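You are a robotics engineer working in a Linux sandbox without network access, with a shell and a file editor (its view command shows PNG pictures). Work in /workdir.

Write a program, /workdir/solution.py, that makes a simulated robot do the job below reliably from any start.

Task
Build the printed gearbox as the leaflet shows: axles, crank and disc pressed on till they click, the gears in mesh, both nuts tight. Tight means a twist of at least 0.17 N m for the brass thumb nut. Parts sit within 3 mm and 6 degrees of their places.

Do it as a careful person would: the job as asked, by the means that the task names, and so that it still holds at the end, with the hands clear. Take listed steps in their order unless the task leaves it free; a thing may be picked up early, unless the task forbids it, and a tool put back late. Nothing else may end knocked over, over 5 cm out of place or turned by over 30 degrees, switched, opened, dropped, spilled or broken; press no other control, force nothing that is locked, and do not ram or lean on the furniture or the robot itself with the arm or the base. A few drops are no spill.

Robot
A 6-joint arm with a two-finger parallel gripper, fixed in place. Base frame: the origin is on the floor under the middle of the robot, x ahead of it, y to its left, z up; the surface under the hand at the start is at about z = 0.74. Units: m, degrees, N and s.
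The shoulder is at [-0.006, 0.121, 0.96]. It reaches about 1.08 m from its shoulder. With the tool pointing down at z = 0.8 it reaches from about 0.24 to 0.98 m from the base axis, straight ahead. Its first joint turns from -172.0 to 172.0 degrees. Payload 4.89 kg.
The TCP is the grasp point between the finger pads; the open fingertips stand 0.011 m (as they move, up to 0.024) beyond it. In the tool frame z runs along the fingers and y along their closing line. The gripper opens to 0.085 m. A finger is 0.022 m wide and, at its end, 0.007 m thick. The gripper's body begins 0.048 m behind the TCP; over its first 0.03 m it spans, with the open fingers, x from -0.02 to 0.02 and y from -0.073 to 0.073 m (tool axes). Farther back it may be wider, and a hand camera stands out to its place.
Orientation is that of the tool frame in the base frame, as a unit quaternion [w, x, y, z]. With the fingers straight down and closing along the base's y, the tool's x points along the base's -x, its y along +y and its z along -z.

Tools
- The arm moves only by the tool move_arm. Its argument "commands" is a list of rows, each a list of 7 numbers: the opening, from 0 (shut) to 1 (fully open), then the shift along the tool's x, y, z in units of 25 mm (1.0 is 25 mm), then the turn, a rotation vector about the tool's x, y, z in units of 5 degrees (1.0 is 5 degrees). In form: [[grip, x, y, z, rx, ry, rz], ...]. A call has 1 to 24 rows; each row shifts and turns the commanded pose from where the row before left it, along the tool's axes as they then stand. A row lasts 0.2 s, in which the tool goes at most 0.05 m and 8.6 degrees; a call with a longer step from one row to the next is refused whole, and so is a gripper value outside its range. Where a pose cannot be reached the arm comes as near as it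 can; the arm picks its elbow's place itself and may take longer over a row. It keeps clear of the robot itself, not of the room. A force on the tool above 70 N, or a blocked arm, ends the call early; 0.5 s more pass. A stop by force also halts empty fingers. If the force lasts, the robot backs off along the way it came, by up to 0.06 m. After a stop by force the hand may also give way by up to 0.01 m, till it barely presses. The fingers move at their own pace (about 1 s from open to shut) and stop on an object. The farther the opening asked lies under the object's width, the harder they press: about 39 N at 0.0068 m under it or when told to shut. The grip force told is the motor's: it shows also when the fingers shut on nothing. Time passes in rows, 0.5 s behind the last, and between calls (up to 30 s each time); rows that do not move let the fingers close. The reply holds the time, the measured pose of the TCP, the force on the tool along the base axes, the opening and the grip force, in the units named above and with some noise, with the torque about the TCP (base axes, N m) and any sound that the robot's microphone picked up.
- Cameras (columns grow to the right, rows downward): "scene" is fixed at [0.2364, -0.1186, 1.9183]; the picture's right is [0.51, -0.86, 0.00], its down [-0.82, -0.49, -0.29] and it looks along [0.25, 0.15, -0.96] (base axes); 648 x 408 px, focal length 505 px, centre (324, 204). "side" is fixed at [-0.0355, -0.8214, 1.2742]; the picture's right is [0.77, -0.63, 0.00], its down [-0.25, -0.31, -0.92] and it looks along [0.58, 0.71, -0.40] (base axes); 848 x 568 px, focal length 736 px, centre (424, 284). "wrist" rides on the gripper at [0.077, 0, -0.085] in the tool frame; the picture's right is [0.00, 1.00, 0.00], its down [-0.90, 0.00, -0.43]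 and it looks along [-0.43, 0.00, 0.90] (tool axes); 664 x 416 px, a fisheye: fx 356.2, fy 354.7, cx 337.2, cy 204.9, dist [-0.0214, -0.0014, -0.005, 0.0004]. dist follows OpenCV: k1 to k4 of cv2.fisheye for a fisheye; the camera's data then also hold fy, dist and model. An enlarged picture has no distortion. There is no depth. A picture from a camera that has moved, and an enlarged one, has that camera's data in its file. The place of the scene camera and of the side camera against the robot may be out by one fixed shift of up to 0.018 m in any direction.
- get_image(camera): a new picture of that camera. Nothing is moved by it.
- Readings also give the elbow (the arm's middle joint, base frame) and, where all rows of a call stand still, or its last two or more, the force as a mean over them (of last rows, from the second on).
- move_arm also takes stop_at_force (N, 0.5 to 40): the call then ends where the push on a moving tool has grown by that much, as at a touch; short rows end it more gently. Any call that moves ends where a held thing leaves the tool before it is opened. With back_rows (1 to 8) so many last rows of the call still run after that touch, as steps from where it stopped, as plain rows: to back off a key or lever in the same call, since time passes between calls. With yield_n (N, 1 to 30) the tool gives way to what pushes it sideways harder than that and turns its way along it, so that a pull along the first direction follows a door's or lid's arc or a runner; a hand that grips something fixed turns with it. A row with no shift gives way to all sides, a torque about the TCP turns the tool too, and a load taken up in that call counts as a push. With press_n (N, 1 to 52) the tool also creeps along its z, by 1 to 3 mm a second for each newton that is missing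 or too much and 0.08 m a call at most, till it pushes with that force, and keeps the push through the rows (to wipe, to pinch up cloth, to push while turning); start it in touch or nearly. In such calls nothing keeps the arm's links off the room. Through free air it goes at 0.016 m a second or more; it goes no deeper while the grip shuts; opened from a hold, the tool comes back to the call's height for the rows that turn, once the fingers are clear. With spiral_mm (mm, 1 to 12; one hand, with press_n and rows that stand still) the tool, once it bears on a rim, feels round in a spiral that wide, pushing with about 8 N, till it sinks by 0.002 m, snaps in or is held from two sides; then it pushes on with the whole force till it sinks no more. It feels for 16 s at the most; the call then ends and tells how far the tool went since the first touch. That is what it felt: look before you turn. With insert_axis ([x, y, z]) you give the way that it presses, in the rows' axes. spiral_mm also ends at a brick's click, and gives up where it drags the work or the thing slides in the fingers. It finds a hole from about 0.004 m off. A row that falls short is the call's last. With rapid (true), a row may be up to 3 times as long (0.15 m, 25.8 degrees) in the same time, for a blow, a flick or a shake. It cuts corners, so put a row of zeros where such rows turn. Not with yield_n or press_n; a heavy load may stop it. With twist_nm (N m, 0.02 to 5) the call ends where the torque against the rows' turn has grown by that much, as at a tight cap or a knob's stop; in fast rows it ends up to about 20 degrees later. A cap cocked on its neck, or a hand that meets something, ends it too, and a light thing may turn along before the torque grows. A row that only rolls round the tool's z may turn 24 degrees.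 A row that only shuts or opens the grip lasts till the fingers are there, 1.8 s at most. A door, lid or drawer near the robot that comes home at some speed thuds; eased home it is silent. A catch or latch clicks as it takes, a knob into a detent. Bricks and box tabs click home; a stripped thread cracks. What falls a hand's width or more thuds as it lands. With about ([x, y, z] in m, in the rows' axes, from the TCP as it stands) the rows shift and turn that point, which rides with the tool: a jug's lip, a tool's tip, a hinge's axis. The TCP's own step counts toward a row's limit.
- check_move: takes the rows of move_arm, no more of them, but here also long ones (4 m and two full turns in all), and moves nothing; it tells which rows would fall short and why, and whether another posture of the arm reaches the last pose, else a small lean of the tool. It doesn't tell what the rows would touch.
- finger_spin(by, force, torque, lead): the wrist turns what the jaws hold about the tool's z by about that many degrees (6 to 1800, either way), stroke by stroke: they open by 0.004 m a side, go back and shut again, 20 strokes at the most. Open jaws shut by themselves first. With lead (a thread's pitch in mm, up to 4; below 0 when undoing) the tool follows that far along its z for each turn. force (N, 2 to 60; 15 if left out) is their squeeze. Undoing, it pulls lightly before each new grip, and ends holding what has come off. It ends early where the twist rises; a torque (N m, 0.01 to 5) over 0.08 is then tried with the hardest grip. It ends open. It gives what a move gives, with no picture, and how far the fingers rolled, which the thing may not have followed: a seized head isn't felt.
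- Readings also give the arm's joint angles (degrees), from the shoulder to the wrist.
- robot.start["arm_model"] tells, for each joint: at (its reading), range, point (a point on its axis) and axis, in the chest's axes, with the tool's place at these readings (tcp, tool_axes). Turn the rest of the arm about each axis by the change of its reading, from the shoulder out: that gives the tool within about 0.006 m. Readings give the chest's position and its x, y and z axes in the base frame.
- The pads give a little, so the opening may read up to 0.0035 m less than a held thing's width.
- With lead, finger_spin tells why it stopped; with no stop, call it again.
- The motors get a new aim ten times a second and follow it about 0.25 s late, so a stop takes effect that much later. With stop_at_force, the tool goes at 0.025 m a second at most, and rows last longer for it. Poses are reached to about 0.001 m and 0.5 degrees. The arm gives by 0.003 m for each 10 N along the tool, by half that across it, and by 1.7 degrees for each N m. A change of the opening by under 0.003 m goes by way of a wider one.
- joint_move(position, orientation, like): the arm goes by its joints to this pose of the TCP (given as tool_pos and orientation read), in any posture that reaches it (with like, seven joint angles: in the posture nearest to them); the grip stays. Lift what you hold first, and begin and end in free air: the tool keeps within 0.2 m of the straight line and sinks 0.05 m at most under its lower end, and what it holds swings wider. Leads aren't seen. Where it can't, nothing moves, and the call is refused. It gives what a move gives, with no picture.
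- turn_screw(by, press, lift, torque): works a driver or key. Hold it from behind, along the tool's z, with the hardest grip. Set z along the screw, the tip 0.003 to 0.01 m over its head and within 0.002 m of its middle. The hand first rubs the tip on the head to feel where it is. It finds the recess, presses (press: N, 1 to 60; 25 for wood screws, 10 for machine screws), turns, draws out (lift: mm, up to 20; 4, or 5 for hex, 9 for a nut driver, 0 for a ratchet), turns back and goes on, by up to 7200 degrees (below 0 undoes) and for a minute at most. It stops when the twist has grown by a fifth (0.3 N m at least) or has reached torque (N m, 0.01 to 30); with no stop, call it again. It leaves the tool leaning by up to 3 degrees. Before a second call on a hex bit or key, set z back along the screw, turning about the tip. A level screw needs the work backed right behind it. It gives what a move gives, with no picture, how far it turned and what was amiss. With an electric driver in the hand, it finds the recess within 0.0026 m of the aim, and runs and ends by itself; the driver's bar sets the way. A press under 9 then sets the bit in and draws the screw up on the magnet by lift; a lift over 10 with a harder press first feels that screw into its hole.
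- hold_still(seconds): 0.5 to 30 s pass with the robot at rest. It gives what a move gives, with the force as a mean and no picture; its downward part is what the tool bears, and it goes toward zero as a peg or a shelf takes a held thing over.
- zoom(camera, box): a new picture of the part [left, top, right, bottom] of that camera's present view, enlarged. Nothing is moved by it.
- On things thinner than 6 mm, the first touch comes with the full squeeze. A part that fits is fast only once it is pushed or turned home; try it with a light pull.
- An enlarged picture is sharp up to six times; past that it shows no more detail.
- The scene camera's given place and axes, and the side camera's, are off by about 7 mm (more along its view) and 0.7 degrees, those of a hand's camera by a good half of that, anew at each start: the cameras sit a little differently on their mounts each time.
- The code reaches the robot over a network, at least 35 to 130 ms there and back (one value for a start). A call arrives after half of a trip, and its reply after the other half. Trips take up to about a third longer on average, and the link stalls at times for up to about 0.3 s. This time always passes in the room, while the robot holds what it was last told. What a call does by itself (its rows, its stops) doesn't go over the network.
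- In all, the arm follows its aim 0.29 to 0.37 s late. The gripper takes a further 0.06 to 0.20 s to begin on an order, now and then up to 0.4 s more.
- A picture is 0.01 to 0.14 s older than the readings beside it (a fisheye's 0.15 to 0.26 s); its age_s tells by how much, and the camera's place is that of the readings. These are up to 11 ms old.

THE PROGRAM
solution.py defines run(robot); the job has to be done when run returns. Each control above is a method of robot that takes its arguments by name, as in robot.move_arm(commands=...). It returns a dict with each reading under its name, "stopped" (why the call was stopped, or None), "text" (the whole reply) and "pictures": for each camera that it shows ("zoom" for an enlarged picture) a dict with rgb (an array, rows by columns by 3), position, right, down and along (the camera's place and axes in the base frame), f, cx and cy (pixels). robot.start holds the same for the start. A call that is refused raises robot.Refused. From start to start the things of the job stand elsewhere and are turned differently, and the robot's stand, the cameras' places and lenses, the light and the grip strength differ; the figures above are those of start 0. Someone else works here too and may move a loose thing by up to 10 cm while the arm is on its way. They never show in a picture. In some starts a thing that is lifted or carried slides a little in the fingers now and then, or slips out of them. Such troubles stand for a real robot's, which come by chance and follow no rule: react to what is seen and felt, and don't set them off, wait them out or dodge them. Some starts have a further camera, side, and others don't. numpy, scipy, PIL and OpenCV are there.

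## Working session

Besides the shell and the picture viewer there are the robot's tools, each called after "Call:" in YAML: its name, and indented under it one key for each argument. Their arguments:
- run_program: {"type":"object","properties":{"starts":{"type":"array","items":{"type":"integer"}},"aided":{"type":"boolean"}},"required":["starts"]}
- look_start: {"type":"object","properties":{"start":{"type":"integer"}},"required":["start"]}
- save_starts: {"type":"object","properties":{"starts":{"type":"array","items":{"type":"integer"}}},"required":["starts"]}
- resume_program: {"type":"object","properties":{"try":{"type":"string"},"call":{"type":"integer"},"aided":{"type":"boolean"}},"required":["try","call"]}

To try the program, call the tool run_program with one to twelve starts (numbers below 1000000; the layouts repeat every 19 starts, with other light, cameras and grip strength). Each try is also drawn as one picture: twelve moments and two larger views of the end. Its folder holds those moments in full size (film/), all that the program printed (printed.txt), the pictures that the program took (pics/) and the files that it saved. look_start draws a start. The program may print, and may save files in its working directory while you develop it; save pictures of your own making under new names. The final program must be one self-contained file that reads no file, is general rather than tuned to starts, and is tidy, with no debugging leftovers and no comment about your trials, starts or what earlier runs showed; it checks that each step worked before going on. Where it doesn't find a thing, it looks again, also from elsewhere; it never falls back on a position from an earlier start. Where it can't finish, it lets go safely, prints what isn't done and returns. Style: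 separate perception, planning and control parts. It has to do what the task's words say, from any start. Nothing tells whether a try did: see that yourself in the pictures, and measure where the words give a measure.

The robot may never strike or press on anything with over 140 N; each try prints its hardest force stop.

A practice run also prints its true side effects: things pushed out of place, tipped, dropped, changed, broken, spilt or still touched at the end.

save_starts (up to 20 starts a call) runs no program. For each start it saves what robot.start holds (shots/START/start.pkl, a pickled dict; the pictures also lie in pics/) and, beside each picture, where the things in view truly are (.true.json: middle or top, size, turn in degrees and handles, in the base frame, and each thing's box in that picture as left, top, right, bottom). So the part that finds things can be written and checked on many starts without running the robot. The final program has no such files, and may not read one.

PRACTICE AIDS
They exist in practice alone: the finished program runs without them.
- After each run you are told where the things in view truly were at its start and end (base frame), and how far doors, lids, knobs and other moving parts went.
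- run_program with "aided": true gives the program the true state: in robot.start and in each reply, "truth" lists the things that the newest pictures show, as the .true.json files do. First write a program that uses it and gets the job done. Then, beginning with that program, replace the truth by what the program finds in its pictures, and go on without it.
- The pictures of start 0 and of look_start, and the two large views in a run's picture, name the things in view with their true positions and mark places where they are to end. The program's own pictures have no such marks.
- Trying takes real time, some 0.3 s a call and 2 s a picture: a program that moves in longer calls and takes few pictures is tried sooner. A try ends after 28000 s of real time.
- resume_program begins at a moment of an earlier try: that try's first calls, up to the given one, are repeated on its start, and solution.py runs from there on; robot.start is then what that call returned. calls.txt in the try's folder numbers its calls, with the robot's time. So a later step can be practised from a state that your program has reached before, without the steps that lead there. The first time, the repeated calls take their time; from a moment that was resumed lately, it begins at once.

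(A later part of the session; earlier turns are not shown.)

```bash
cd /workdir; cat src/h_build.py
```

```text
class Builder:
    """Fetches the parts and fits them, checking each one before the next."""

    def __init__(self, arm, scout):
        self.arm, self.scout, self.bench, self.planner = arm, scout, scout.bench, scout.planner
        self.slid = 0.0         # how far the part in the hand was seen to slide in the fingers
        self.tries = 0          # how often it was brought to its place with this grip
        self.brought = False    # whether the part of this step has gone towards its pin since it was last taken
        self.last_seen = self.bench.base.position

    # ---------------------------------------------------------------- taking a part

    def choose(self, step):
        """A grip on a loose part for the step; None if a part had first to be drawn into the open."""
        bench, awkward = self.bench, []
        if bench.missing[step.model]:
            self.scout.seek(self.last_seen)
        parts = [part for part in bench.loose if part.model is step.model]
        if not parts:
            raise Impasse(f"no {step.model.name} was found")
        for part in sorted(parts, key=lambda part: (part.match < SURE, length(part.middle - bench.base.middle))):
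            self.last_seen, part = part.middle, self.scout.revisit(part) if part in bench.loose else None
            if part is None:
                raise Mishap("it is no longer where it was")
            grip = self.planner.grip(part, step)
            if grip is not None:
                return grip
            awkward.append(part)
        if not any(self.drag(part) for part in awkward):
            raise Mishap("it cannot be gripped where it lies")
        return None

    def drag(self, part):
        """Bears lightly on a part with the shut fingertips and draws it aside; tells whether there was a way to."""
        arm, plan = self.arm, self.planner.dragging(part)
        if plan is None:
            return False
        pose, way = plan
        arm.set_fingers(0, still=2)
        if not self.scout.travel([shifted(pose, UP * 0.015)]):
            return False
        arm.move(shifted(pose, -UP * 3 * MM), step=2 * MM, stop_at_force=3)
        arm.shift(way, step=4 * MM, press_n=3, **self.downward())
        part.pose = shifted(part.pose, (arm.pose[:3, 3] - pose[:3, 3]) * [1, 1, 0])
        self.rise(part.cloud[:, 2].max() + 0.02)
        return True

    def grasp(self, grip):
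        """Comes down on a part, shuts the fingers, and sees how it sits in them."""
        arm, bench, part = self.arm, self.bench, grip.part
        radius, rise = max(part.model.radius, 0.03) + 0.01, part.cloud[:, 2].max() + 8 * MM - lowest(grip.pose, grip.width)
        self.planner.failed.append(grip.pose)
        arm.set_fingers(grip.opening)
        if not self.scout.travel([shifted(grip.pose, UP * rise)]):
            raise Mishap("there is no way to it")
        seen = refit([arm.view(part.middle, radius).behind(bench.fixed)], part)
        if seen.match < min(0.3, part.match / 2):
            raise Mishap("it is no longer where it was")
        if not arm.move(shifted(grip.pose, seen.middle - part.middle), step=5 * MM, stop_at_force=8):
            raise Mishap("the fingers met something")
        arm.set_fingers(0, still=2)
        if arm.gap < 2 * MM and part.match < SURE:
            bench.mistaken.append(part)
            bench.forget(part)
        if abs(arm.gap + 0.5 * MM - grip.width) > 3 * MM:
            raise Mishap("the fingers did not shut on it as they should")
        self.planner.failed.pop()
        closing = arm.pose[:3, 1]
        across = (arm.pose[:3, 3] - seen.position) @ closing - (grip.pose[:3, 3] - part.position) @ grip.pose[:3, 1]
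        view = arm.view(part.middle, radius).behind(bench.fixed)
        held = fit_in_hand(view, seen.at(shifted(seen.pose, closing * across)), arm.pose, direction(heading(closing) + 90), 3 * MM)
        arm.held, arm.width, self.slid, self.tries = held.at(inverse(arm.pose) @ held.pose), grip.width, 0.0, 0
        bench.forget(part)

    def look_at_hold(self, view):
        """Sees whether the part has slid or swung in the fingers."""
        arm = self.arm
        load = fit_in_hand(view, arm.load, arm.pose, arm.pose[:3, 2], 12 * MM)
        if load.match < 0.5:
            load = fit_in_hand(view, arm.load, arm.pose, arm.pose[:3, 2], 12 * MM, apply(arm.pose, UP * 12 * MM))
        self.slid += length(load.middle - arm.load.middle)
        arm.held = load.at(inverse(arm.pose) @ load.pose)

    def rise(self, level):
        """Takes the hand and its load up above a level; an empty hand opens wide if there is room."""
        arm = self.arm
        for _ in range(2):
            bottom = min(lowest(arm.aim, arm.gap), arm.load.cloud[:, 2].min() if arm.held else np.inf)
            if arm.move(arm.kinematics.drawn_in(shifted(arm.aim, UP * max(0.0, level - bottom))), step=15 * MM):
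                break
        if not arm.held and self.planner.space().room(arm.aim, WIDEST) > 3 * MM:
            arm.set_fingers(WIDEST, still=2)

    def let_go(self, clear_of):
        self.arm.held = None
        self.arm.set_fingers(min(self.arm.gap + 10 * MM, WIDEST), still=2)
        self.rise(clear_of)

    def park(self):
        """Sets the part in the hand down on a free spot."""
        arm, self.brought = self.arm, False
        for height in (0.03, 0.02):
            pose = self.planner.parking(arm.held, arm.width, self.last_seen)
            if pose is None or not self.scout.travel([shifted(pose, UP * height)]):
                raise Mishap("there is no place to set it down")
            self.look_at_hold(arm.view(arm.load.middle, 0.06))
        arm.move(shifted(pose, -UP * (MM + self.slid)), step=2 * MM, stop_at_force=4)
        load = arm.load
        tip = 90 if load.model is AXLE else 0 if tilt(load.pose) < 70 else load.tip
        part = resting(load.model, tip, heading(load.pose[:3, 2]) if tip else load.yaw, self.bench.support(load.footing))
        self.last_seen = part.middle
        self.bench.loose.append(part)
        self.let_go(load.cloud[:, 2].max() + 0.02)

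    def fetch(self, step):
        """Takes a part for the step, setting it down and taking it anew where the first grip will not do."""
        arm, self.brought = self.arm, False
        for _ in range(6):
            grip = self.choose(step)
            if grip is not None:
                self.grasp(grip)
                arm.move(arm.kinematics.drawn_in(shifted(arm.aim, UP * 0.03)), step=10 * MM)
                if grip.direct:
                    return
                self.park()
        raise Mishap("it could not be taken upright")

    # ---------------------------------------------------------------- fitting it

    def misplacement(self, part, step):
        """How far a part is from the place of a step, along the axes of the base."""
        return apply(inverse(self.bench.base.pose), part.position) - step.place

    def height(self, step):
        return self.misplacement(self.arm.load, step)[2]

    def offset(self, step):
        return length(self.misplacement(self.arm.load, step)[:2])

    def downward(self):
        """What tells a pressing call which way is down."""
        down = -self.arm.aim[2, :3]
        return {} if down[2] > 0.9995 else {"insert_axis": down.tolist()}

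    def sight(self, step):
        """Sees the part and the base anew, and tells how far the part is out of line."""
        view = self.arm.view(self.arm.load.position, 0.07)
        self.look_at_hold(view)
        if not self.bench.follow_base(self.scout.masked(view)):
            self.scout.seek_base()
            return np.inf
        return self.offset(step) + tilt(self.arm.load.pose) * MM / 2

    def sink(self, step, over, stride):
        seated = self.planner.seated(self.arm.held, step, heading(self.arm.aim[:3, 1]) - 90)
        self.arm.move(shifted(seated, UP * ((step.entry - step.seat) * MM + over + self.slid)), step=stride)

    def line_up(self, step):
        """Brings the part just over its pin or hole, as the pictures show the two."""
        arm, self.tries = self.arm, self.tries + 1
        self.brought, arm.clicked = True, False
        for _ in range(3):
            seated = self.planner.seating(arm.held, arm.width, step, slack=2)
            if seated is None or not self.scout.travel([shifted(seated, UP * (HOVER - step.seat * MM))]):
                self.park()
                raise Mishap("there is no way to its place with this grip")
            if self.sight(step) < 3 * MM:
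                break
        else:
            raise Mishap("it could not be lined up")
        if step.model is AXLE:
            self.sink(step, 12 * MM, 15 * MM)
            if self.sight(step) == np.inf:
                raise Mishap("the base was not where it had been")
        for _ in range(3):
            self.sink(step, 7 * MM, 3 * MM)
            self.sink(step, 3.5 * MM, 2 * MM)
            if self.offset(step) < 0.8 * MM:
                break

    def lower(self, step):
        """Slides the part down its pin till it bears; teeth are turned into mesh, and a part that catches is eased on."""
        arm, caught = self.arm, np.inf
        for attempt in range(6):
            arm.shift(-UP * (self.height(step) + 4 * MM + self.slid), step=2.5 * MM, stop_at_force=9 if step.clicks else 6)
            height = self.height(step)
            if height < (step.loose + 3.5) * MM or step.clicks and arm.clicked:
                return
            if step.model in DRIVEN_BY and height < 13 * MM:
                wiggle = 0.7 * TOOTH * np.sin(np.linspace(0, 2 * np.pi, 20))
                arm.follow([turned(arm.aim, UP * turn, arm.load.position) for turn in wiggle], press_n=2, **self.downward())
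            elif step.model is AXLE and attempt < 2 and height > 10 * MM:
                self.sink(step, 3 * MM, 2 * MM)
            elif height < caught - 5 * MM:
                caught = height
                timed_out = arm.follow([], still=2, press_n=5 if step.model is NUT else 8, spiral_mm=3, **self.downward())
                if timed_out and self.height(step) > caught - 6 * MM:
                    break
            else:
                break
        if self.height(step) > (step.entry - step.seat - 10) * MM:
            raise Mishap(f"it stuck {self.height(step) / MM:.0f} mm above its place")

    def fasten(self, step):
        """Presses or screws the part home if it needs that, and takes the hand off it."""
        arm = self.arm
        if step.clicks:
            arm.follow([], still=4, press_n=0.5 * arm.squeeze, **self.downward())
        arm.shift(UP * max(0.0, arm.force[2] - 1) * GIVE)
        if step.model is NUT:
            self.tighten(step)
        self.let_go(self.bench.table + (DECK + max(step.seat + step.model.height / MM, 68) + 25) * MM)
        if step.clicks and not arm.clicked:
            raise Mishap("it did not click")

    def tighten(self, step):
        """Runs the nut down its stud till it resists a twist well over the one asked for."""
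        arm, torque = self.arm, float(np.clip(0.0095 * self.arm.squeeze, 0.2, 0.25))
        underside = arm.load.position[2] - max(0.0, self.height(step) - step.loose * MM)
        too_high, arm.held = lowest(arm.pose, arm.width) - underside - 2 * MM, None
        if abs(too_high) > 1.5 * MM:
            arm.set_fingers(arm.width + 8 * MM, still=2)
            arm.shift(-UP * too_high, step=2 * MM)
        for _ in range(6):
            arm.spin(by=1800, lead=1.0, torque=torque)
            arm.set_fingers(0, still=2)
            if abs(arm.gap - arm.width) > 3 * MM:
                raise Mishap("it is no longer between the fingers")
            arm.move(turned(arm.aim, -UP * 16, arm.aim[:3, 3]), twist_nm=0.2)
            if "torque" in (arm.reply["stopped"] or ""):
                return
        raise Mishap("it did not come tight")

    def push_home(self, part):
        """Presses on a part with the shut fingertips, harder and harder till it clicks."""
        arm = self.arm
        face = apply(part.pose, UP * max(solid.high for solid in part.model.solids if solid.distance(np.zeros(2)) < 0))
        arm.set_fingers(0, still=2)
        if not self.scout.travel(self.planner.pushing(face, 0.03), self.planner.space(part)):
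            raise Mishap("there is no way to press on it")
        arm.clicked = False
        arm.shift(-UP * 0.035, step=3 * MM, stop_at_force=5)
        for force in (12, 20, 30):
            if not arm.clicked:
                arm.follow([], still=6, press_n=force)
        self.rise(face[2] + 0.05)

    def secure_axles(self):
        """Presses the axles that can be got at home again, if something was heard to come loose."""
        if self.arm.popped:
            self.arm.popped = False
            for axle in (part for part in self.bench.assembly if part.model is AXLE):
                with suppress(Mishap):
                    self.push_home(axle)

    def fit(self, step):
        """Takes a part to its place and fastens it there."""
        if self.arm.held and self.tries >= 2:
            self.park()
        if not self.arm.held:
            self.fetch(step)
        self.line_up(step)
        self.lower(step)
        self.fasten(step)

    def mend(self, step, part):
        """Goes on with a part that is on its pin, but no longer in the hand."""
        if step.clicks:
            self.push_home(part)
        elif self.misplacement(part, step)[2] > SEATED or step.model is NUT:
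            grip = self.planner.grip(part, step)
            if grip is None:
                raise Mishap("it cannot be gripped on its pin")
            self.grasp(grip)
            self.lower(step)
            self.fasten(step)

    def inspect(self, step):
        """Checks by a picture that the part is in its place, and enters it as fitted."""
        part = self.scout.on_pin(step)
        if part is None:
            raise Mishap("it does not show in its place")
        if self.misplacement(part, step)[2] > SEATED:
            raise Mishap(f"it sits {self.misplacement(part, step)[2] / MM:.0f} mm too high")
        self.bench.fitted.append(Thing(step.model, frame(step.place, part.yaw - self.bench.base.yaw)))

    def withdraw(self):
        """After a mishap: takes the hand up out of the work, with the part if it still has it."""
        arm, level = self.arm, self.bench.table + DECK * MM + HOVER
        if arm.lost_at is not None:
            self.last_seen, arm.lost_at = arm.lost_at, None
        elif self.brought:
            self.last_seen = arm.pose[:3, 3]
        if arm.held or arm.opening > 0:
            self.rise(level)
        else:
            self.let_go(level)

    def carry_out(self, step):
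        """Does a step, mending what goes amiss."""
        self.brought = False
        for attempt in range(12):
            try:
                if attempt:
                    self.withdraw()
                part = self.scout.on_pin(step) if self.brought and not self.arm.held else None
                if part is None:
                    self.fit(step)
                else:
                    self.mend(step, part)
                self.inspect(step)
                return self.secure_axles()
            except Mishap as mishap:
                print(f"{step}: {mishap}")
        raise Impasse(f"{step} could not be fitted")

    def finish(self):
        """Leaves the hand empty, open and well above the work."""
        with suppress(Mishap):
            self.withdraw()
            if self.arm.held:
                self.park()
        with suppress(Mishap):
            if self.arm.held:
                self.arm.shift(-UP * (self.arm.load.footing[2] - self.bench.table), step=4 * MM, stop_at_force=4)
        self.let_go(self.bench.table + 0.2)


def run(robot):
    arm, left = Arm(robot), list(STEPS)
    try:
        scout = Scout(arm)
        scout.explore()
        builder = Builder(arm, scout)
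        try:
            while left:
                builder.carry_out(left[0])
                del left[0]
        finally:
            builder.finish()
    except (Mishap, Impasse, robot.Refused) as trouble:
        print(f"Stopped: {trouble}")
    print("Not done: " + ", ".join(map(str, left)) if left else "The gearbox is built.")
```

```bash
cd /workdir; cat src/a_head.py src/b_geom.py src/b_models.py
```

```text
"""Builds the printed gearbox in the order of its leaflet.

Geometry    solid models of the parts, the fixtures and the hand
Perception  the hand camera finds things by colour and fits the models to their edges
Planning    reach, clearance, viewpoints and grips
Control     motions of the arm, and the picking and fitting of the parts

Lengths are in metres unless they are marked MM; angles are in degrees.
"""
import re
from collections import Counter
from contextlib import suppress
from copy import copy
from dataclasses import dataclass, field
from functools import cached_property, lru_cache
from itertools import combinations, islice, product

import cv2
import numpy as np
from scipy.optimize import least_squares, minimize
from scipy.spatial.transform import Rotation

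MM = 0.001
UP = np.array([0.0, 0.0, 1.0])


# ======================================================================== geometry

def rotation(vector):
    """Matrix of a rotation vector given in degrees."""
    return cv2.Rodrigues(np.radians(np.asarray(vector, float)))[0]


def rotation_vector(matrix):
    return Rotation.from_matrix(matrix[:3, :3]).as_rotvec(degrees=True)


def frame(position=(0, 0, 0), yaw=0.0, axes=None):
    pose = np.eye(4)
    pose[:3, :3] = rotation(UP * yaw) if axes is None else axes
    pose[:3, 3] = position
    return pose


def inverse(pose):
    return frame(-pose[:3, :3].T @ pose[:3, 3], axes=pose[:3, :3].T)


def apply(pose, points):
    return np.asarray(points, float) @ pose[:3, :3].T + pose[:3, 3]


def shifted(pose, offset):
    return frame(offset) @ pose


def turned(pose, vector, centre):
    """The pose turned by a rotation vector about a point."""
    turn = rotation(vector)
    return frame(centre - turn @ centre, axes=turn) @ pose


def heading(vector):
    return float(np.degrees(np.arctan2(vector[1], vector[0])))


def direction(yaw):
    return np.array([np.cos(np.radians(yaw)), np.sin(np.radians(yaw)), 0.0])


def wrap(angle, period=360.0):
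    return (angle + period / 2) % period - period / 2


def tilt(pose):
    """Angle between the z axis of a pose and the vertical."""
    return float(np.degrees(np.arccos(np.clip(pose[2, 2], -1, 1))))


def length(vector):
    return np.linalg.norm(vector, axis=-1)


class Solid:
    """An upright prism between two heights; it is given in millimetres."""

    def __init__(self, half, low, high, centre=(0, 0), round_=False, bevels=(0, 0)):
        self.half, self.centre = np.array(half) * MM, np.array(centre) * MM
        self.low, self.high, self.round, self.bevels = low * MM, high * MM, round_, np.array(bevels) * MM

    def moved(self, offset):
        (x, y, z), (low, high) = offset / MM, np.array([self.low, self.high]) / MM
        return Solid(self.half / MM, low + z, high + z, self.centre / MM + (x, y), self.round, self.bevels / MM)

    def outline(self):
        """Points along the rim and their outward normals."""
        if self.round:
            angle = np.linspace(0, 2 * np.pi, int(np.clip(self.half[0] * 5000, 24, 72)), False)
            normals = np.stack([np.cos(angle), np.sin(angle)], 1)
            return self.centre + normals * self.half, normals
        points, normals = [], []
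        for normal in np.array([[1, 0], [0, 1], [-1, 0], [0, -1]]):
            along = normal[::-1] * self.half
            run = np.linspace(-0.88, 0.88, int(np.clip(length(along) * 700, 4, 50)))
            points.append(self.centre + normal * self.half + run[:, None] * along)
            normals.append(np.tile(normal, (len(run), 1)))
        return np.vstack(points), np.vstack(normals).astype(float)

    def distance(self, points):
        """Horizontal distance of points from the footprint, negative inside it."""
        offset = points[..., :2] - self.centre
        if self.round:
            return length(offset) - self.half[0]
        outside = abs(offset) - self.half
        return length(np.maximum(outside, 0)) + np.minimum(outside.max(-1), 0)

    @cached_property
    def shell(self):
        """A few points whose hull is about the solid."""
        rim = np.array([(1, 1), (1, -1), (-1, -1), (-1, 1)]) * self.half
        if self.round:
            rim = np.array([direction(angle)[:2] for angle in range(0, 360, 20)]) * length(self.outline()[0] - self.centre).mean()
        return np.vstack([np.column_stack([rim + self.centre, np.full(len(rim), z)]) for z in (self.low, self.high)])

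    def surface(self, spacing):
        """Points that cover the walls and both faces."""
        runs = [np.linspace(-half, half, int(2 * half / spacing) + 2) for half in self.half]
        face = np.stack(np.meshgrid(*runs), -1).reshape(-1, 2)
        if self.round:
            radius = self.half[0] - self.distance(self.centre + self.half * [1, 0])
            rim = np.array([direction(a)[:2] for a in np.linspace(0, 360, int(7 * radius / spacing) + 5, False)]) * radius
            face = np.vstack([face[length(face) < radius], rim])
        else:
            rim = face[(abs(face) == self.half).any(1)]
        levels = np.linspace(self.low, self.high, int((self.high - self.low) / spacing) + 2)
        layers = [(face if z in (self.low, self.high) else rim, z) for z in levels]
        return np.vstack([np.column_stack([layer + self.centre, np.full(len(layer), z)]) for layer, z in layers])

    def hides(self, points, eye, skin=0.3 * MM):
        """Which of the lines from the points to the eye pass through the solid."""
        start = (points - (*self.centre, (self.low + self.high) / 2)).T.copy()
        ray = (eye - points + 1e-12).T.copy()
        half = np.array([[*self.half, (self.high - self.low) / 2]]).T - skin
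        first, second = (-half - start) / ray, (half - start) / ray
        enter, leave = np.minimum(first, second).max(0), np.maximum(first, second).min(0)
        if self.round:
            square = ray[0] ** 2 + ray[1] ** 2
            nearest = -(start[0] * ray[0] + start[1] * ray[1]) / square
            spread = nearest ** 2 - (start[0] ** 2 + start[1] ** 2 - half[0] ** 2) / square
            chord = np.sqrt(np.maximum(spread, 0))
            enter, leave = np.maximum(enter, nearest - chord), np.minimum(leave, nearest + chord)
        return np.maximum(enter, 0) < np.minimum(leave, 1)


def cylinder(radius, low=0, high=0, centre=(0, 0), bevels=(0, 0)):
    return Solid((radius, radius), low, high, centre, True, bevels)


def block(half_x, half_y, low=0, high=0, centre=(0, 0)):
    return Solid((half_x, half_y), low, high, centre)


class Cog(Solid):
    """A toothed wheel of module 2 with a tooth on the x axis."""

    def __init__(self, teeth, low, high):
        super().__init__((teeth - 2.5,) * 2, low, high, round_=True, bevels=(1.5, 1.5))
        self.teeth = teeth

    def outline(self):
        root = self.half[0] / MM
        flank = [(root + 1.5, 1.45, 0.1, 1), (root + 3.3, 0.9, 0.3, 0.95)]
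        tooth = np.array(flank + [(x, -y, nx, -ny) for x, y, nx, ny in flank] + [(root + 4.4, 0, 1, 0)])
        turns = [rotation(UP * 360 / self.teeth * k)[:2, :2].T for k in range(self.teeth)]
        return np.vstack([tooth[:, :2] @ t for t in turns]) * MM, np.vstack([tooth[:, 2:] @ t for t in turns])

    def distance(self, points):
        return super().distance(points) - 4.5 * MM


@dataclass(eq=False)
class Model:
    """The shape of a thing: solids, and outlines (holes, prints) marked on their faces."""
    name: str
    colour: str
    solids: list
    marks: list = field(default_factory=list)    # (solid, height in mm, +1 on an upper face or -1 on a lower one)
    period: float = 0.0                          # the turn after which it looks the same; 0 if it is round
    tips: tuple = ()                             # how far it may have tipped when it does not stand upright

    @cached_property
    def height(self):
        return max(solid.high for solid in self.solids)

    @cached_property
    def radius(self):
        return max(length(solid.outline()[0]).max() for solid in self.solids)

    @cached_property
    def cloud(self):
        return np.vstack([solid.surface(4 * MM if solid.half.min() < 30 * MM else 10 * MM) for solid in self.solids])

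    @cached_property
    def corners(self):
        return np.array([(*(solid.centre + solid.half * (x, y)), z) for solid in self.solids
                         for x, y, z in product((-1, 1), (-1, 1), (solid.low, solid.high))])

    @cached_property
    def box(self):
        low, high = self.corners.min(0) / MM, self.corners.max(0) / MM
        return block(*(high - low)[:2] / 2, low[2], high[2], (high + low)[:2] / 2)

    def distance(self, points):
        """Distance of points from the model, negative inside it."""
        nearest = np.full(len(points), np.inf)
        for solid in self.solids:
            across, upward = solid.distance(points), np.maximum(solid.low - points[:, 2], points[:, 2] - solid.high)
            outside = np.hypot(np.maximum(across, 0), np.maximum(upward, 0))
            nearest = np.minimum(nearest, outside + np.minimum(np.maximum(across, upward), 0))
        return nearest

    @cached_property
    def rims(self):
        """All rims as rows of: point, outward normal, facing, and whether a wall starts there."""
        rims = [(s, z, facing, 1) for s in self.solids
                for z, facing in ((s.low + s.bevels[0], -1), (s.high - s.bevels[1], 1))]
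        rims += [(s, z * MM, facing, 0) for s, z, facing in self.marks]
        rows = []
        for solid, z, facing, walled in rims:
            points, normals = solid.outline()
            one = np.ones((len(points), 1))
            rows.append(np.hstack([points, one * z, normals, one * 0, one * facing, one * walled]))
        return np.vstack(rows)

    def edges(self, eye):
        """Points, tangents and weights of the edges that face an eye given in the model's frame."""
        points, normals, facing, walled = self.rims[:, :3], self.rims[:, 3:6], self.rims[:, 6], self.rims[:, 7] > 0
        face = (eye[2] - points[:, 2]) * facing > 0
        wall = (((eye - points) * normals).sum(1) > 0) & walled
        shown = face | wall
        found = [(points[shown], np.cross(UP, normals[shown]), np.where(face & wall, 0.3, 1.0)[shown])]
        for solid in self.solids:
            away = eye[:2] - solid.centre
            if solid.round and not isinstance(solid, Cog) and length(away) > 1.5 * solid.half[0]:
                spread = np.degrees(np.arccos(solid.half[0] / length(away)))
                count = int((solid.high - solid.low) * min(1.0, length(away) / abs(eye[2] - solid.high)) / (1.5 * MM))
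                heights = np.linspace(solid.low, solid.high, count + 2)[1:-1]
                for side in (-spread, spread):
                    foot = np.r_[solid.centre, 0] + direction(heading(away) + side) * solid.half[0]
                    found.append((foot + heights[:, None] * UP, np.tile(UP, (count, 1)), np.ones(count)))
        return [np.concatenate(column) for column in zip(*found)]


@dataclass(eq=False)
class Thing:
    """A model at a pose."""
    model: Model
    pose: np.ndarray
    match: float = 0.0

    @property
    def position(self):
        return self.pose[:3, 3]

    @property
    def middle(self):
        return apply(self.pose, UP * self.model.height / 2)

    @property
    def yaw(self):
        return heading(self.pose[:3, 1]) - 90

    @property
    def cloud(self):
        return apply(self.pose, self.model.cloud)

    @property
    def tip(self):
        """The nearest of the ways in which it can rest."""
        return min((0, *self.model.tips), key=lambda tip: abs(tip - tilt(self.pose)))

    @property
    def footing(self):
        return np.r_[self.cloud[:, :2].mean(0), self.cloud[:, 2].min()]

    def at(self, pose):
        return Thing(self.model, pose, self.match)

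    def reversed(self):
        """The thing turned end over end."""
        return self.at(turned(self.pose, self.pose[:3, 0] * 180, self.middle))

    def distance(self, points):
        return self.model.distance(apply(inverse(self.pose), np.atleast_2d(points)))

    def hides(self, points, eye):
        back = inverse(self.pose)
        points, eye = apply(back, points), apply(back, eye)
        hidden = self.model.box.hides(points, eye)
        if hidden.any():
            hidden[hidden] = np.any([solid.hides(points[hidden], eye) for solid in self.model.solids], axis=0)
        return hidden


# ======================================================================== the parts and the fixtures (mm)

def bore(radius, height):
    return [(cylinder(radius), height, 1), (cylinder(radius), 0, -1)]


def sleeve(name, colour, height, hole):
    return Model(name, colour, [cylinder(9, 0, height, bevels=(0.5, 0.5))], bore(hole, height), tips=(90,))


def double_gear(colour):
    faces = [(cylinder(9.7), 18, 1), (cylinder(23.4), 9, 1), (cylinder(23.4), 0, -1)]
    return Model(f"{colour} gear", colour, [Cog(26, 0, 9), Cog(12, 9, 18)], bore(4.3, 18) + faces, 180, (147, 180))


def gear_with_tube(name, colour, teeth, wheel, height, tip):
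    solids = [Cog(teeth, 0, wheel), cylinder(8.9, wheel, height, bevels=(0, 0.9))]
    return Model(name, colour, solids, bore(4.2, height), 360 / teeth, (tip,))


PITCH, STUD, DECK = 38.8, 104.2, 22
AXLE_X = [(k - 1.5) * PITCH for k in range(4)]

BASE = Model("base", "black",
             [block(119, 39.5, 0, 8), block(116, 33, 8, DECK)]
             + [cylinder(3, DECK, 90, (x, 0), bevels=(0, 1)) for x in (-STUD, STUD)],
             [(cylinder(4.2, centre=(x, 0)), DECK, 1) for x in AXLE_X] + [(block(30, 5.5, centre=(-75, -26)), DECK, 1)], 360)
AXLE = Model("axle", "steel", [cylinder(4, 0, 70, bevels=(1.4, 1.4))], bore(2.8, 70), tips=(90,))
SHORT = sleeve("short spacer", "white", 9, 4.4)
MEDIUM = sleeve("medium spacer", "yellow", 18, 4.4)
LONG = sleeve("long spacer", "purple", 27, 4.4)
PILLAR = sleeve("pillar", "black", 46, 3.5)
NUT = Model("thumb nut", "yellow", [cylinder(12.3, 0, 11.5)], bore(3.4, 11.5), tips=(90,))
PINION = gear_with_tube("pinion", "orange", 12, 18, 66, 96)
BLUE, GREEN = double_gear("blue"), double_gear("green")
RED = gear_with_tube("output gear", "red", 26, 9, 39, 122)
BAR = Model("bridge bar", "teal", [block(116, 15, 0, 8)],
            [(cylinder(radius, centre=(side * x, 0)), z, facing) for x, radius in ((STUD, 3.75), (58.2, 9.75), (19.4, 4.65))
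             for side in (-1, 1) for z, facing in ((8, 1), (0, -1))], 180)
CRANK = Model("crank", "orange", [cylinder(13, 0, 15), block(28.4, 7.7, 15, 21, (4.8, 0)), cylinder(7.7, 15, 21, (33.2, 0)),
                                  cylinder(6, 21, 40, (33.2, 0), bevels=(0, 1.3))], [], 360)
DISC = Model("disc", "red", [cylinder(13, 0, 15), cylinder(26, 15, 24)], tips=(49, 180))
REVERSIBLE = (AXLE, SHORT, MEDIUM, LONG, PILLAR, NUT, BAR)
TURNING = (PINION, BLUE, GREEN, RED, CRANK)
PARTS = (BAR, RED, DISC, PINION, CRANK, BLUE, GREEN, LONG, MEDIUM, NUT, SHORT, PILLAR, AXLE)


def tray(name, *fittings):
    rims = [block(2.5, 144, 6, 11, (x, 0)) for x in (-107, 107)] + [block(109.5, 2.5, 6, 11, (0, y)) for y in (-141.5, 141.5)]
    return Model(name, "grey", [block(109.5, 144, 0, 6), *rims, *fittings], period=360)


AXLE_TRAY = tray("axle tray", block(11, 105, 6, 21.5, (68, 0)), *(cylinder(3, 6, 18, (0, y)) for y in (50, 100)))
BAR_TRAY = tray("bar tray", *(block(20, 4, 6, 18, (85, y)) for y in (-81, 81)))
LEAFLET = Model("leaflet", "cream", [block(151, 213, -3, 0, (151, 0))], [(block(24, 74.5, centre=(46, -122.5)), 0, 1)], 360)
LEANING_BACK = frame(axes=rotation((0, -60, 0)))
BAR_REST = 12 * MM    # the height of the blocks on which the bar lies in its tray
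RACK_PLACES = [(68, y, 6) for y in (-90, -30, 30, 90)]


# ======================================================================== the hand (mm, tool frame)

WIDEST = 85 * MM


def fingertip(gap):
    """How far beyond the TCP the fingertips stand at an opening."""
    link = 57.15 * MM
    return 24 * MM - link + np.sqrt(link ** 2 - (gap / 2 - 6 * MM) ** 2)


@lru_cache(maxsize=None)
def hand_model(gap_mm):
    inner, tip = gap_mm / 2, fingertip(gap_mm * MM) / MM
    solids = [block(20, 45, -90, -62), cylinder(42, -190, -85)]
    for side in (-1, 1):
        for half_x, near, far, low, high in ((11, inner, inner + 7, tip - 38, tip),
                                             (8, inner + 7, inner + 13, tip - 38, tip - 6),
                                             (20, inner + 1, inner + 16, tip - 60, tip - 38),
                                             (14, inner + 16, inner + 32, tip - 60, tip - 43),
                                             (20, min(inner, inner / 2 + 4), max(inner + 32, 62), -95, tip - 58)):
            solids.append(block(half_x, (far - near) / 2, low, high, (0, side * (near + far) / 2)))
    return Model("hand", "black", solids)


HOUSING = Model("camera and its bracket", "black", [block(20, 20, -122, -78, (82, 0)), block(16, 8, -135, -105, (52, 0)),
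                                                    block(14, 26, -135, -88, (-50, 0)), cylinder(46, -200, -150)])
```

```bash
cd /workdir; cat src/c_view.py
```

```text
# ======================================================================== perception

CAMERA_ON_TOOL = frame((0.0768, 0, -0.0844), axes=np.array([[0, -0.9026, -0.4305], [1, 0, 0], [0, -0.4305, 0.9026]]))
TABLE = 0.74                               # its height, till the pictures tell it better
BENCH_TOP = ((-0.48, 0.33), (-0.33, 0.92))  # its extent along x and y of the bench frame
LIKELY, SURE = 0.4, 0.7                    # matches at which a part counts as seen
HUES = {"red": (-15, 11), "orange": (11, 32), "yellow": (32, 70), "green": (100, 160), "teal": (170, 202),
        "blue": (203, 240), "purple": (245, 300)}


def mount_error(numbers):
    return frame(numbers[:3], axes=rotation(numbers[3:]))


class View:
    """A picture with its camera; `blockers` are things that may hide what is looked for."""

    def __init__(self, picture, mount=np.eye(4)):
        self.rgb = picture["rgb"]
        left, _, right = np.linalg.svd(np.array([picture["right"], picture["down"], picture["along"]], float).T)
        self.stated = frame(picture["position"], axes=left @ right)
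        self.focal = np.array([picture["f"], picture.get("fy", picture["f"])])
        self.centre = np.array([picture["cx"], picture["cy"]]) - 0.5
        self.fisheye = picture.get("dist")
        self.size = np.array(self.rgb.shape[1::-1])
        self.blockers = []
        self.contrasts = {}
        self.remount(mount)

    def remount(self, mount):
        self.pose = self.stated @ mount
        self.eye = self.pose[:3, 3]

    def behind(self, things):
        """The same view with further blockers."""
        twin = copy(self)
        twin.blockers, twin.features = [*self.blockers, *things], self.features
        return twin

    def bend(self, angle):
        square, (first, second, third, fourth) = angle * angle, self.fisheye
        return angle * (1 + square * (first + square * (second + square * (third + square * fourth))))

    def project(self, points):
        local = (points - self.eye) @ self.pose[:3, :3]
        if self.fisheye is None:
            scale = 1 / np.maximum(local[..., 2], 1e-4)
        else:
            across = np.sqrt(local[..., 0] ** 2 + local[..., 1] ** 2) + 1e-9
            scale = self.bend(np.minimum(np.arctan2(across, local[..., 2]), 1.5)) / across
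        return local[..., :2] * scale[..., None] * self.focal + self.centre

    def at_height(self, pixels, z):
        """Where the rays through the pixels meet the level z."""
        flat = (np.asarray(pixels, float) - self.centre) / self.focal
        if self.fisheye is not None:
            bent = length(flat)[..., None] + 1e-9
            angles = np.linspace(0, 1.4, 200)
            flat = flat / bent * np.tan(np.interp(bent, self.bend(angles), angles))
        rays = np.concatenate([flat, np.ones_like(flat[..., :1])], -1) @ self.pose[:3, :3].T
        return self.eye + rays * (z - self.eye[2]) / np.minimum(rays[..., 2:], -1e-3)

    def pixel(self, point):
        """The length that one pixel covers at a point."""
        return length(point - self.eye) / self.focal[0]

    def shows(self, points):
        """Which of the points lie in the picture with no blocker before them."""
        pixels = self.project(points)
        shown = ((pixels > 3) & (pixels < self.size - 4)).all(-1)
        for blocker in self.blockers:
            if shown.any():
                shown[shown] = ~blocker.hides(points[shown], self.eye)
        return shown

    def balanced(self):
        """The picture with its colour cast taken out."""
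        image = cv2.GaussianBlur(self.rgb.astype(np.float32), (0, 0), 0.8)
        some = image[::6, ::6].reshape(-1, 3) + 1
        grey = some[(some.min(1) > 0.78 * some.max(1)) & (some.min(1) > 35)]
        cast = np.median(grey / grey.mean(1, keepdims=True), axis=0) if len(grey) > 50 else np.ones(3)
        return image / cast.astype(np.float32)

    @cached_property
    def features(self):
        """Brightness and two colour differences, all free of the exposure."""
        red, green, blue = cv2.split(self.balanced())
        level = (red + green + blue) / 3 + 20
        return cv2.merge([np.log(level), (red - green) / level, ((red + green) / 2 - blue) / level])

    @cached_property
    def colours(self):
        """A mask for each colour; what has no hue is told by how it stands out from the grey around it."""
        hue, saturation, value = cv2.split(cv2.cvtColor(self.balanced() / 255, cv2.COLOR_RGB2HSV))
        vivid = (saturation > 0.22) & (value > 0.1)
        masks = {name: vivid & ((hue - first) % 360 < last - first) for name, (first, last) in HUES.items()}
        level, shrink = self.features[..., 0], 180 / self.focal[0]
        around = cv2.medianBlur((cv2.resize(level, None, fx=shrink, fy=shrink) * 40).astype(np.uint8), 31)
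        lighter = level - cv2.resize(around.astype(np.float32) / 40, level.shape[::-1])
        plain = {"white": (lighter > 0.08) | (self.rgb.min(2) > 245), "pale": lighter > -0.04, "black": lighter < -0.2,
                 "steel": abs(lighter) > 0.12}
        return {**masks, **{name: mask & ~vivid for name, mask in plain.items()}}

    def patches(self, colour):
        """The pixels of each patch of a colour, both as it is and with its thin parts cut off."""
        found = []
        for width in (2, round(self.focal[0] / 50)):
            brush = cv2.getStructuringElement(cv2.MORPH_ELLIPSE, (width, width))
            mask = cv2.morphologyEx(self.colours[colour].astype(np.uint8), cv2.MORPH_OPEN, brush)
            _, labels, boxes, _ = cv2.connectedComponentsWithStats(mask)
            found += [np.argwhere(labels[top:top + high, left:left + wide] == label)[:, ::-1] + (left, top)
                      for label, (left, top, wide, high, area) in enumerate(boxes) if label and area >= 20]
        return found

    def sample(self, image, pixels):
        if not pixels.size:
            return np.zeros((*pixels.shape[:2], 3))
        return cv2.remap(image, pixels.astype(np.float32), None, cv2.INTER_LINEAR, borderMode=cv2.BORDER_REPLICATE)

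    def contrast(self, level):
        """Edge strength (0 to 255) in eight directions, in a picture reduced by 2 ** level."""
        if level not in self.contrasts:
            image = self.features
            for _ in range(level):
                image = cv2.pyrDown(image)
            across, down = cv2.Sobel(image, -1, 1, 0) / 4, cv2.Sobel(image, -1, 0, 1) / 4
            xx, xy, yy = (across * across).sum(2), (across * down).sum(2), (down * down).sum(2)
            strength = np.sqrt(xx + yy)
            strength *= 255 / (strength + 0.08)
            angle = np.arctan2(2 * xy, xx - yy)
            self.contrasts[level] = np.stack([(strength * np.maximum(np.cos(angle - k * np.pi / 4), 0)).astype(np.uint8)
                                              for k in range(8)])
        return self.contrasts[level]

    def edges(self, thing):
        """The edges of a thing that show: points, their pixels, normals in the picture and weights."""
        points, tangents, weights = thing.model.edges(apply(inverse(thing.pose), self.eye))
        points, tangents = apply(thing.pose, points), tangents @ thing.pose[:3, :3].T
        shown = self.shows(points) & ~thing.hides(points, self.eye)
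        points, pixels = points[shown], self.project(points[shown])
        along = self.project(points + tangents[shown] * 1e-4) - pixels
        normals = along[:, ::-1] * [1, -1] / (length(along)[:, None] + 1e-12)
        return points, pixels, normals, weights[shown]

    def nearest_edges(self, pixels, normals, reach):
        """For each pixel, the offset along its normal to the likeliest edge within reach, and its contrast."""
        steps = np.arange(-np.ceil(reach) - 1.5, np.ceil(reach) + 1.6, 0.5)
        profile = self.sample(self.features, pixels[:, None] + normals[:, None] * steps[:, None])
        slope = length(profile[:, 4:] - profile[:, :-4])
        before, peak, after = slope[:, :-2], slope[:, 1:-1], slope[:, 2:]
        steps = steps[3:-3]
        merit = np.where((peak >= before) & (peak >= after), peak, 0)
        best = (merit / (merit + 0.15) * np.exp(-0.7 * (steps / reach) ** 2)).argmax(1)
        pick = np.arange(len(best)), best
        curve = np.minimum(before[pick] - 2 * peak[pick] + after[pick], -1e-6)
        return steps[best] + 0.25 * np.clip((before[pick] - after[pick]) / curve, -2, 2), merit[pick]


def certainty(contrast):
    return np.clip((contrast - 0.015) / 0.05, 0, 1)


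def sweep(views, thing, offsets, step, way=None):
    """How well the thing's edges (with `way`, those across that direction) meet the pictures' at each offset."""
    total, weight = np.zeros(len(offsets)), 1e-9
    for view in views:
        points, pixels, normals, weights = view.edges(thing)
        if len(points) < 8:
            continue
        if way is not None:
            moves = view.project(points + way * 1e-4) - pixels
            weights = weights * ((moves * normals).sum(1) / length(moves)) ** 2
        some = np.unique(np.linspace(0, len(points) - 1, 80 if way is None else 240).astype(int))
        level = int(np.clip(np.round(np.log2(step / view.pixel(points[len(points) // 2]) / 1.2)), 0, 4))
        contrast = view.contrast(level)
        planes = np.round(np.arctan2(normals[some, 1], normals[some, 0]) * 8 / np.pi).astype(int) % 8
        where = np.round(view.project(points[some] + offsets[:, None]) / 2 ** level).astype(int)
        columns, rows = where[..., 0].clip(0, contrast.shape[2] - 1), where[..., 1].clip(0, contrast.shape[1] - 1)
        total += contrast[planes, rows, columns] @ weights[some] * len(points) / len(some) / 255
        weight += weights.sum()
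    return total / weight


def grid(reach, step, axes=((1, 0, 0), (0, 1, 0))):
    """Offsets that fill a disc in the plane of two axes."""
    run = np.arange(-np.ceil(reach / step), np.ceil(reach / step) + 0.5) * step
    flat = np.stack(np.meshgrid(run, run), -1).reshape(-1, 2)
    return flat[length(flat) <= reach + step / 2] @ np.array(axes, float)


def search(views, things, offsets, step):
    """The best of several trial poses, each shifted by all the offsets."""
    best = None
    for thing in things:
        scores = sweep(views, thing, offsets, step)
        if best is None or scores.max() > best.match:
            best = Thing(thing.model, shifted(thing.pose, offsets[scores.argmax()]), scores.max())
    return best


def slide(view, things, way, low, high):
    """The best of several trial poses, each moved along a line; staying put has the benefit of the doubt."""
    runs = np.arange(low, high, 0.4 * MM)
    scores = np.array([sweep([view], thing, runs[:, None] * way, 0.2 * MM, way) for thing in things])
    scores *= np.where(abs(runs) < MM, 1.25, 1)
    best, run = np.unravel_index(scores.argmax(), scores.shape)
    return Thing(things[best].model, shifted(things[best].pose, runs[run] * way), scores.max())


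def refine(views, thing, freedom, reach=2 * MM, axes=np.eye(3)):
    """Fits a thing to the edges near it. `freedom` gives the expected shift (mm) and turn about `axes`."""
    scale = np.array(freedom, float) * np.r_[[MM] * 3, [np.pi / 180] * 3]
    moved = np.zeros(6)
    for share in (1, 1, 0.6, 0.4, 0.25, 0.15, 0.15):
        rows, errors, weights, widths = [np.zeros((0, 6))], [[]], [[]], [[]]
        for view in views:
            points, pixels, normals, weight = view.edges(thing)
            if len(points) < 4:
                continue
            span = max(2.0, reach * share / view.pixel(thing.middle))
            offset, contrast = view.nearest_edges(pixels, normals, span)
            pull = np.stack([((view.project(points + axis * 1e-5) - pixels) * normals).sum(1) for axis in axes.T], 1) * 1e5
            rows.append(np.hstack([pull, np.cross((points - thing.middle) @ axes, pull)]) * scale)
            errors.append(offset)
            weights.append(weight * certainty(contrast) * 0.3)
            widths.append(np.full(len(offset), span / 2.5))
        rows, errors, weights, widths = map(np.concatenate, (rows, errors, weights, widths))
        step = np.zeros(6)
        for _ in range(4):
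            trust = weights / (1 + ((errors - rows @ step) / widths) ** 2) / widths ** 2
            step = np.linalg.solve(rows.T @ (rows * trust[:, None]) + np.eye(6), rows.T @ (errors * trust) - moved)
        moved += step
        step *= scale
        thing = thing.at(shifted(turned(thing.pose, axes @ np.degrees(step[3:]), thing.middle), axes @ step[:3]))
    thing.match = agreement(views, thing)
    return thing


def agreement(views, thing, slack=0.35 * MM):
    """The share of the thing's visible edges that the pictures show in their places."""
    met, total = 0.0, 3.0
    for view in views:
        _, pixels, normals, weights = view.edges(thing)
        if len(pixels):
            span = max(1.2, slack / view.pixel(thing.middle))
            offset, contrast = view.nearest_edges(pixels, normals, span)
            _, lengthwise = view.nearest_edges(pixels, normals[:, ::-1] * [1, -1], 0.5)
            met += (weights * certainty(contrast) * (abs(offset) <= span) * (contrast > lengthwise)).sum()
            total += weights.sum()
    return met / total


def calibrate(views, base):
    """The error of the camera's mount, and the base with its label at the right end, from pictures of it from many sides."""
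    def assume(numbers):
        for view in views:
            view.remount(mount_error(numbers[4:]))
        return base.at(frame(numbers[:3], numbers[3]))

    def misses(numbers):
        pose = assume(numbers).pose
        return np.concatenate([((view.project(apply(pose, points)) - pixels) * normals).sum(1) * weights
                               for view, (points, pixels, normals, weights) in zip(views, seen)]
                              + [numbers[4:7] / (5 * MM), numbers[7:] / 0.4])

    numbers = np.r_[base.position, base.yaw, np.zeros(6)]
    trials = [base.at(frame(base.position, base.yaw + turn)) for turn in (-1.5, 0, 1.5)]
    for stage, reach in enumerate((1.5, 2, 1.5, 1, 0.6, 0.6)):
        common, seen = assume(numbers), []
        for view in views:
            guess = common
            if stage == 0:
                guess = refine([view], search([view], trials, grid(12 * MM, MM), MM), (2, 2, 6, 0, 0, 1))
            points, pixels, normals, weights = view.edges(guess)
            offsets, contrast = view.nearest_edges(pixels, normals, max(2.0, reach * MM / view.pixel(guess.middle)))
            seen.append((apply(inverse(guess.pose), points), pixels + normals * offsets[:, None], normals,
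                         (weights > 0.5) * certainty(contrast)))
        numbers = least_squares(misses, numbers, loss="cauchy", f_scale=0.6 * reach,
                                x_scale=[MM] * 3 + [0.1] + [MM] * 3 + [0.1] * 3).x
    ends = [Thing(BASE, assume(numbers).pose @ frame(yaw=turn)) for turn in (0, 180)]
    for end in ends:
        end.match = agreement(views, end)
    return mount_error(numbers[4:]), max(ends, key=lambda end: end.match)
```

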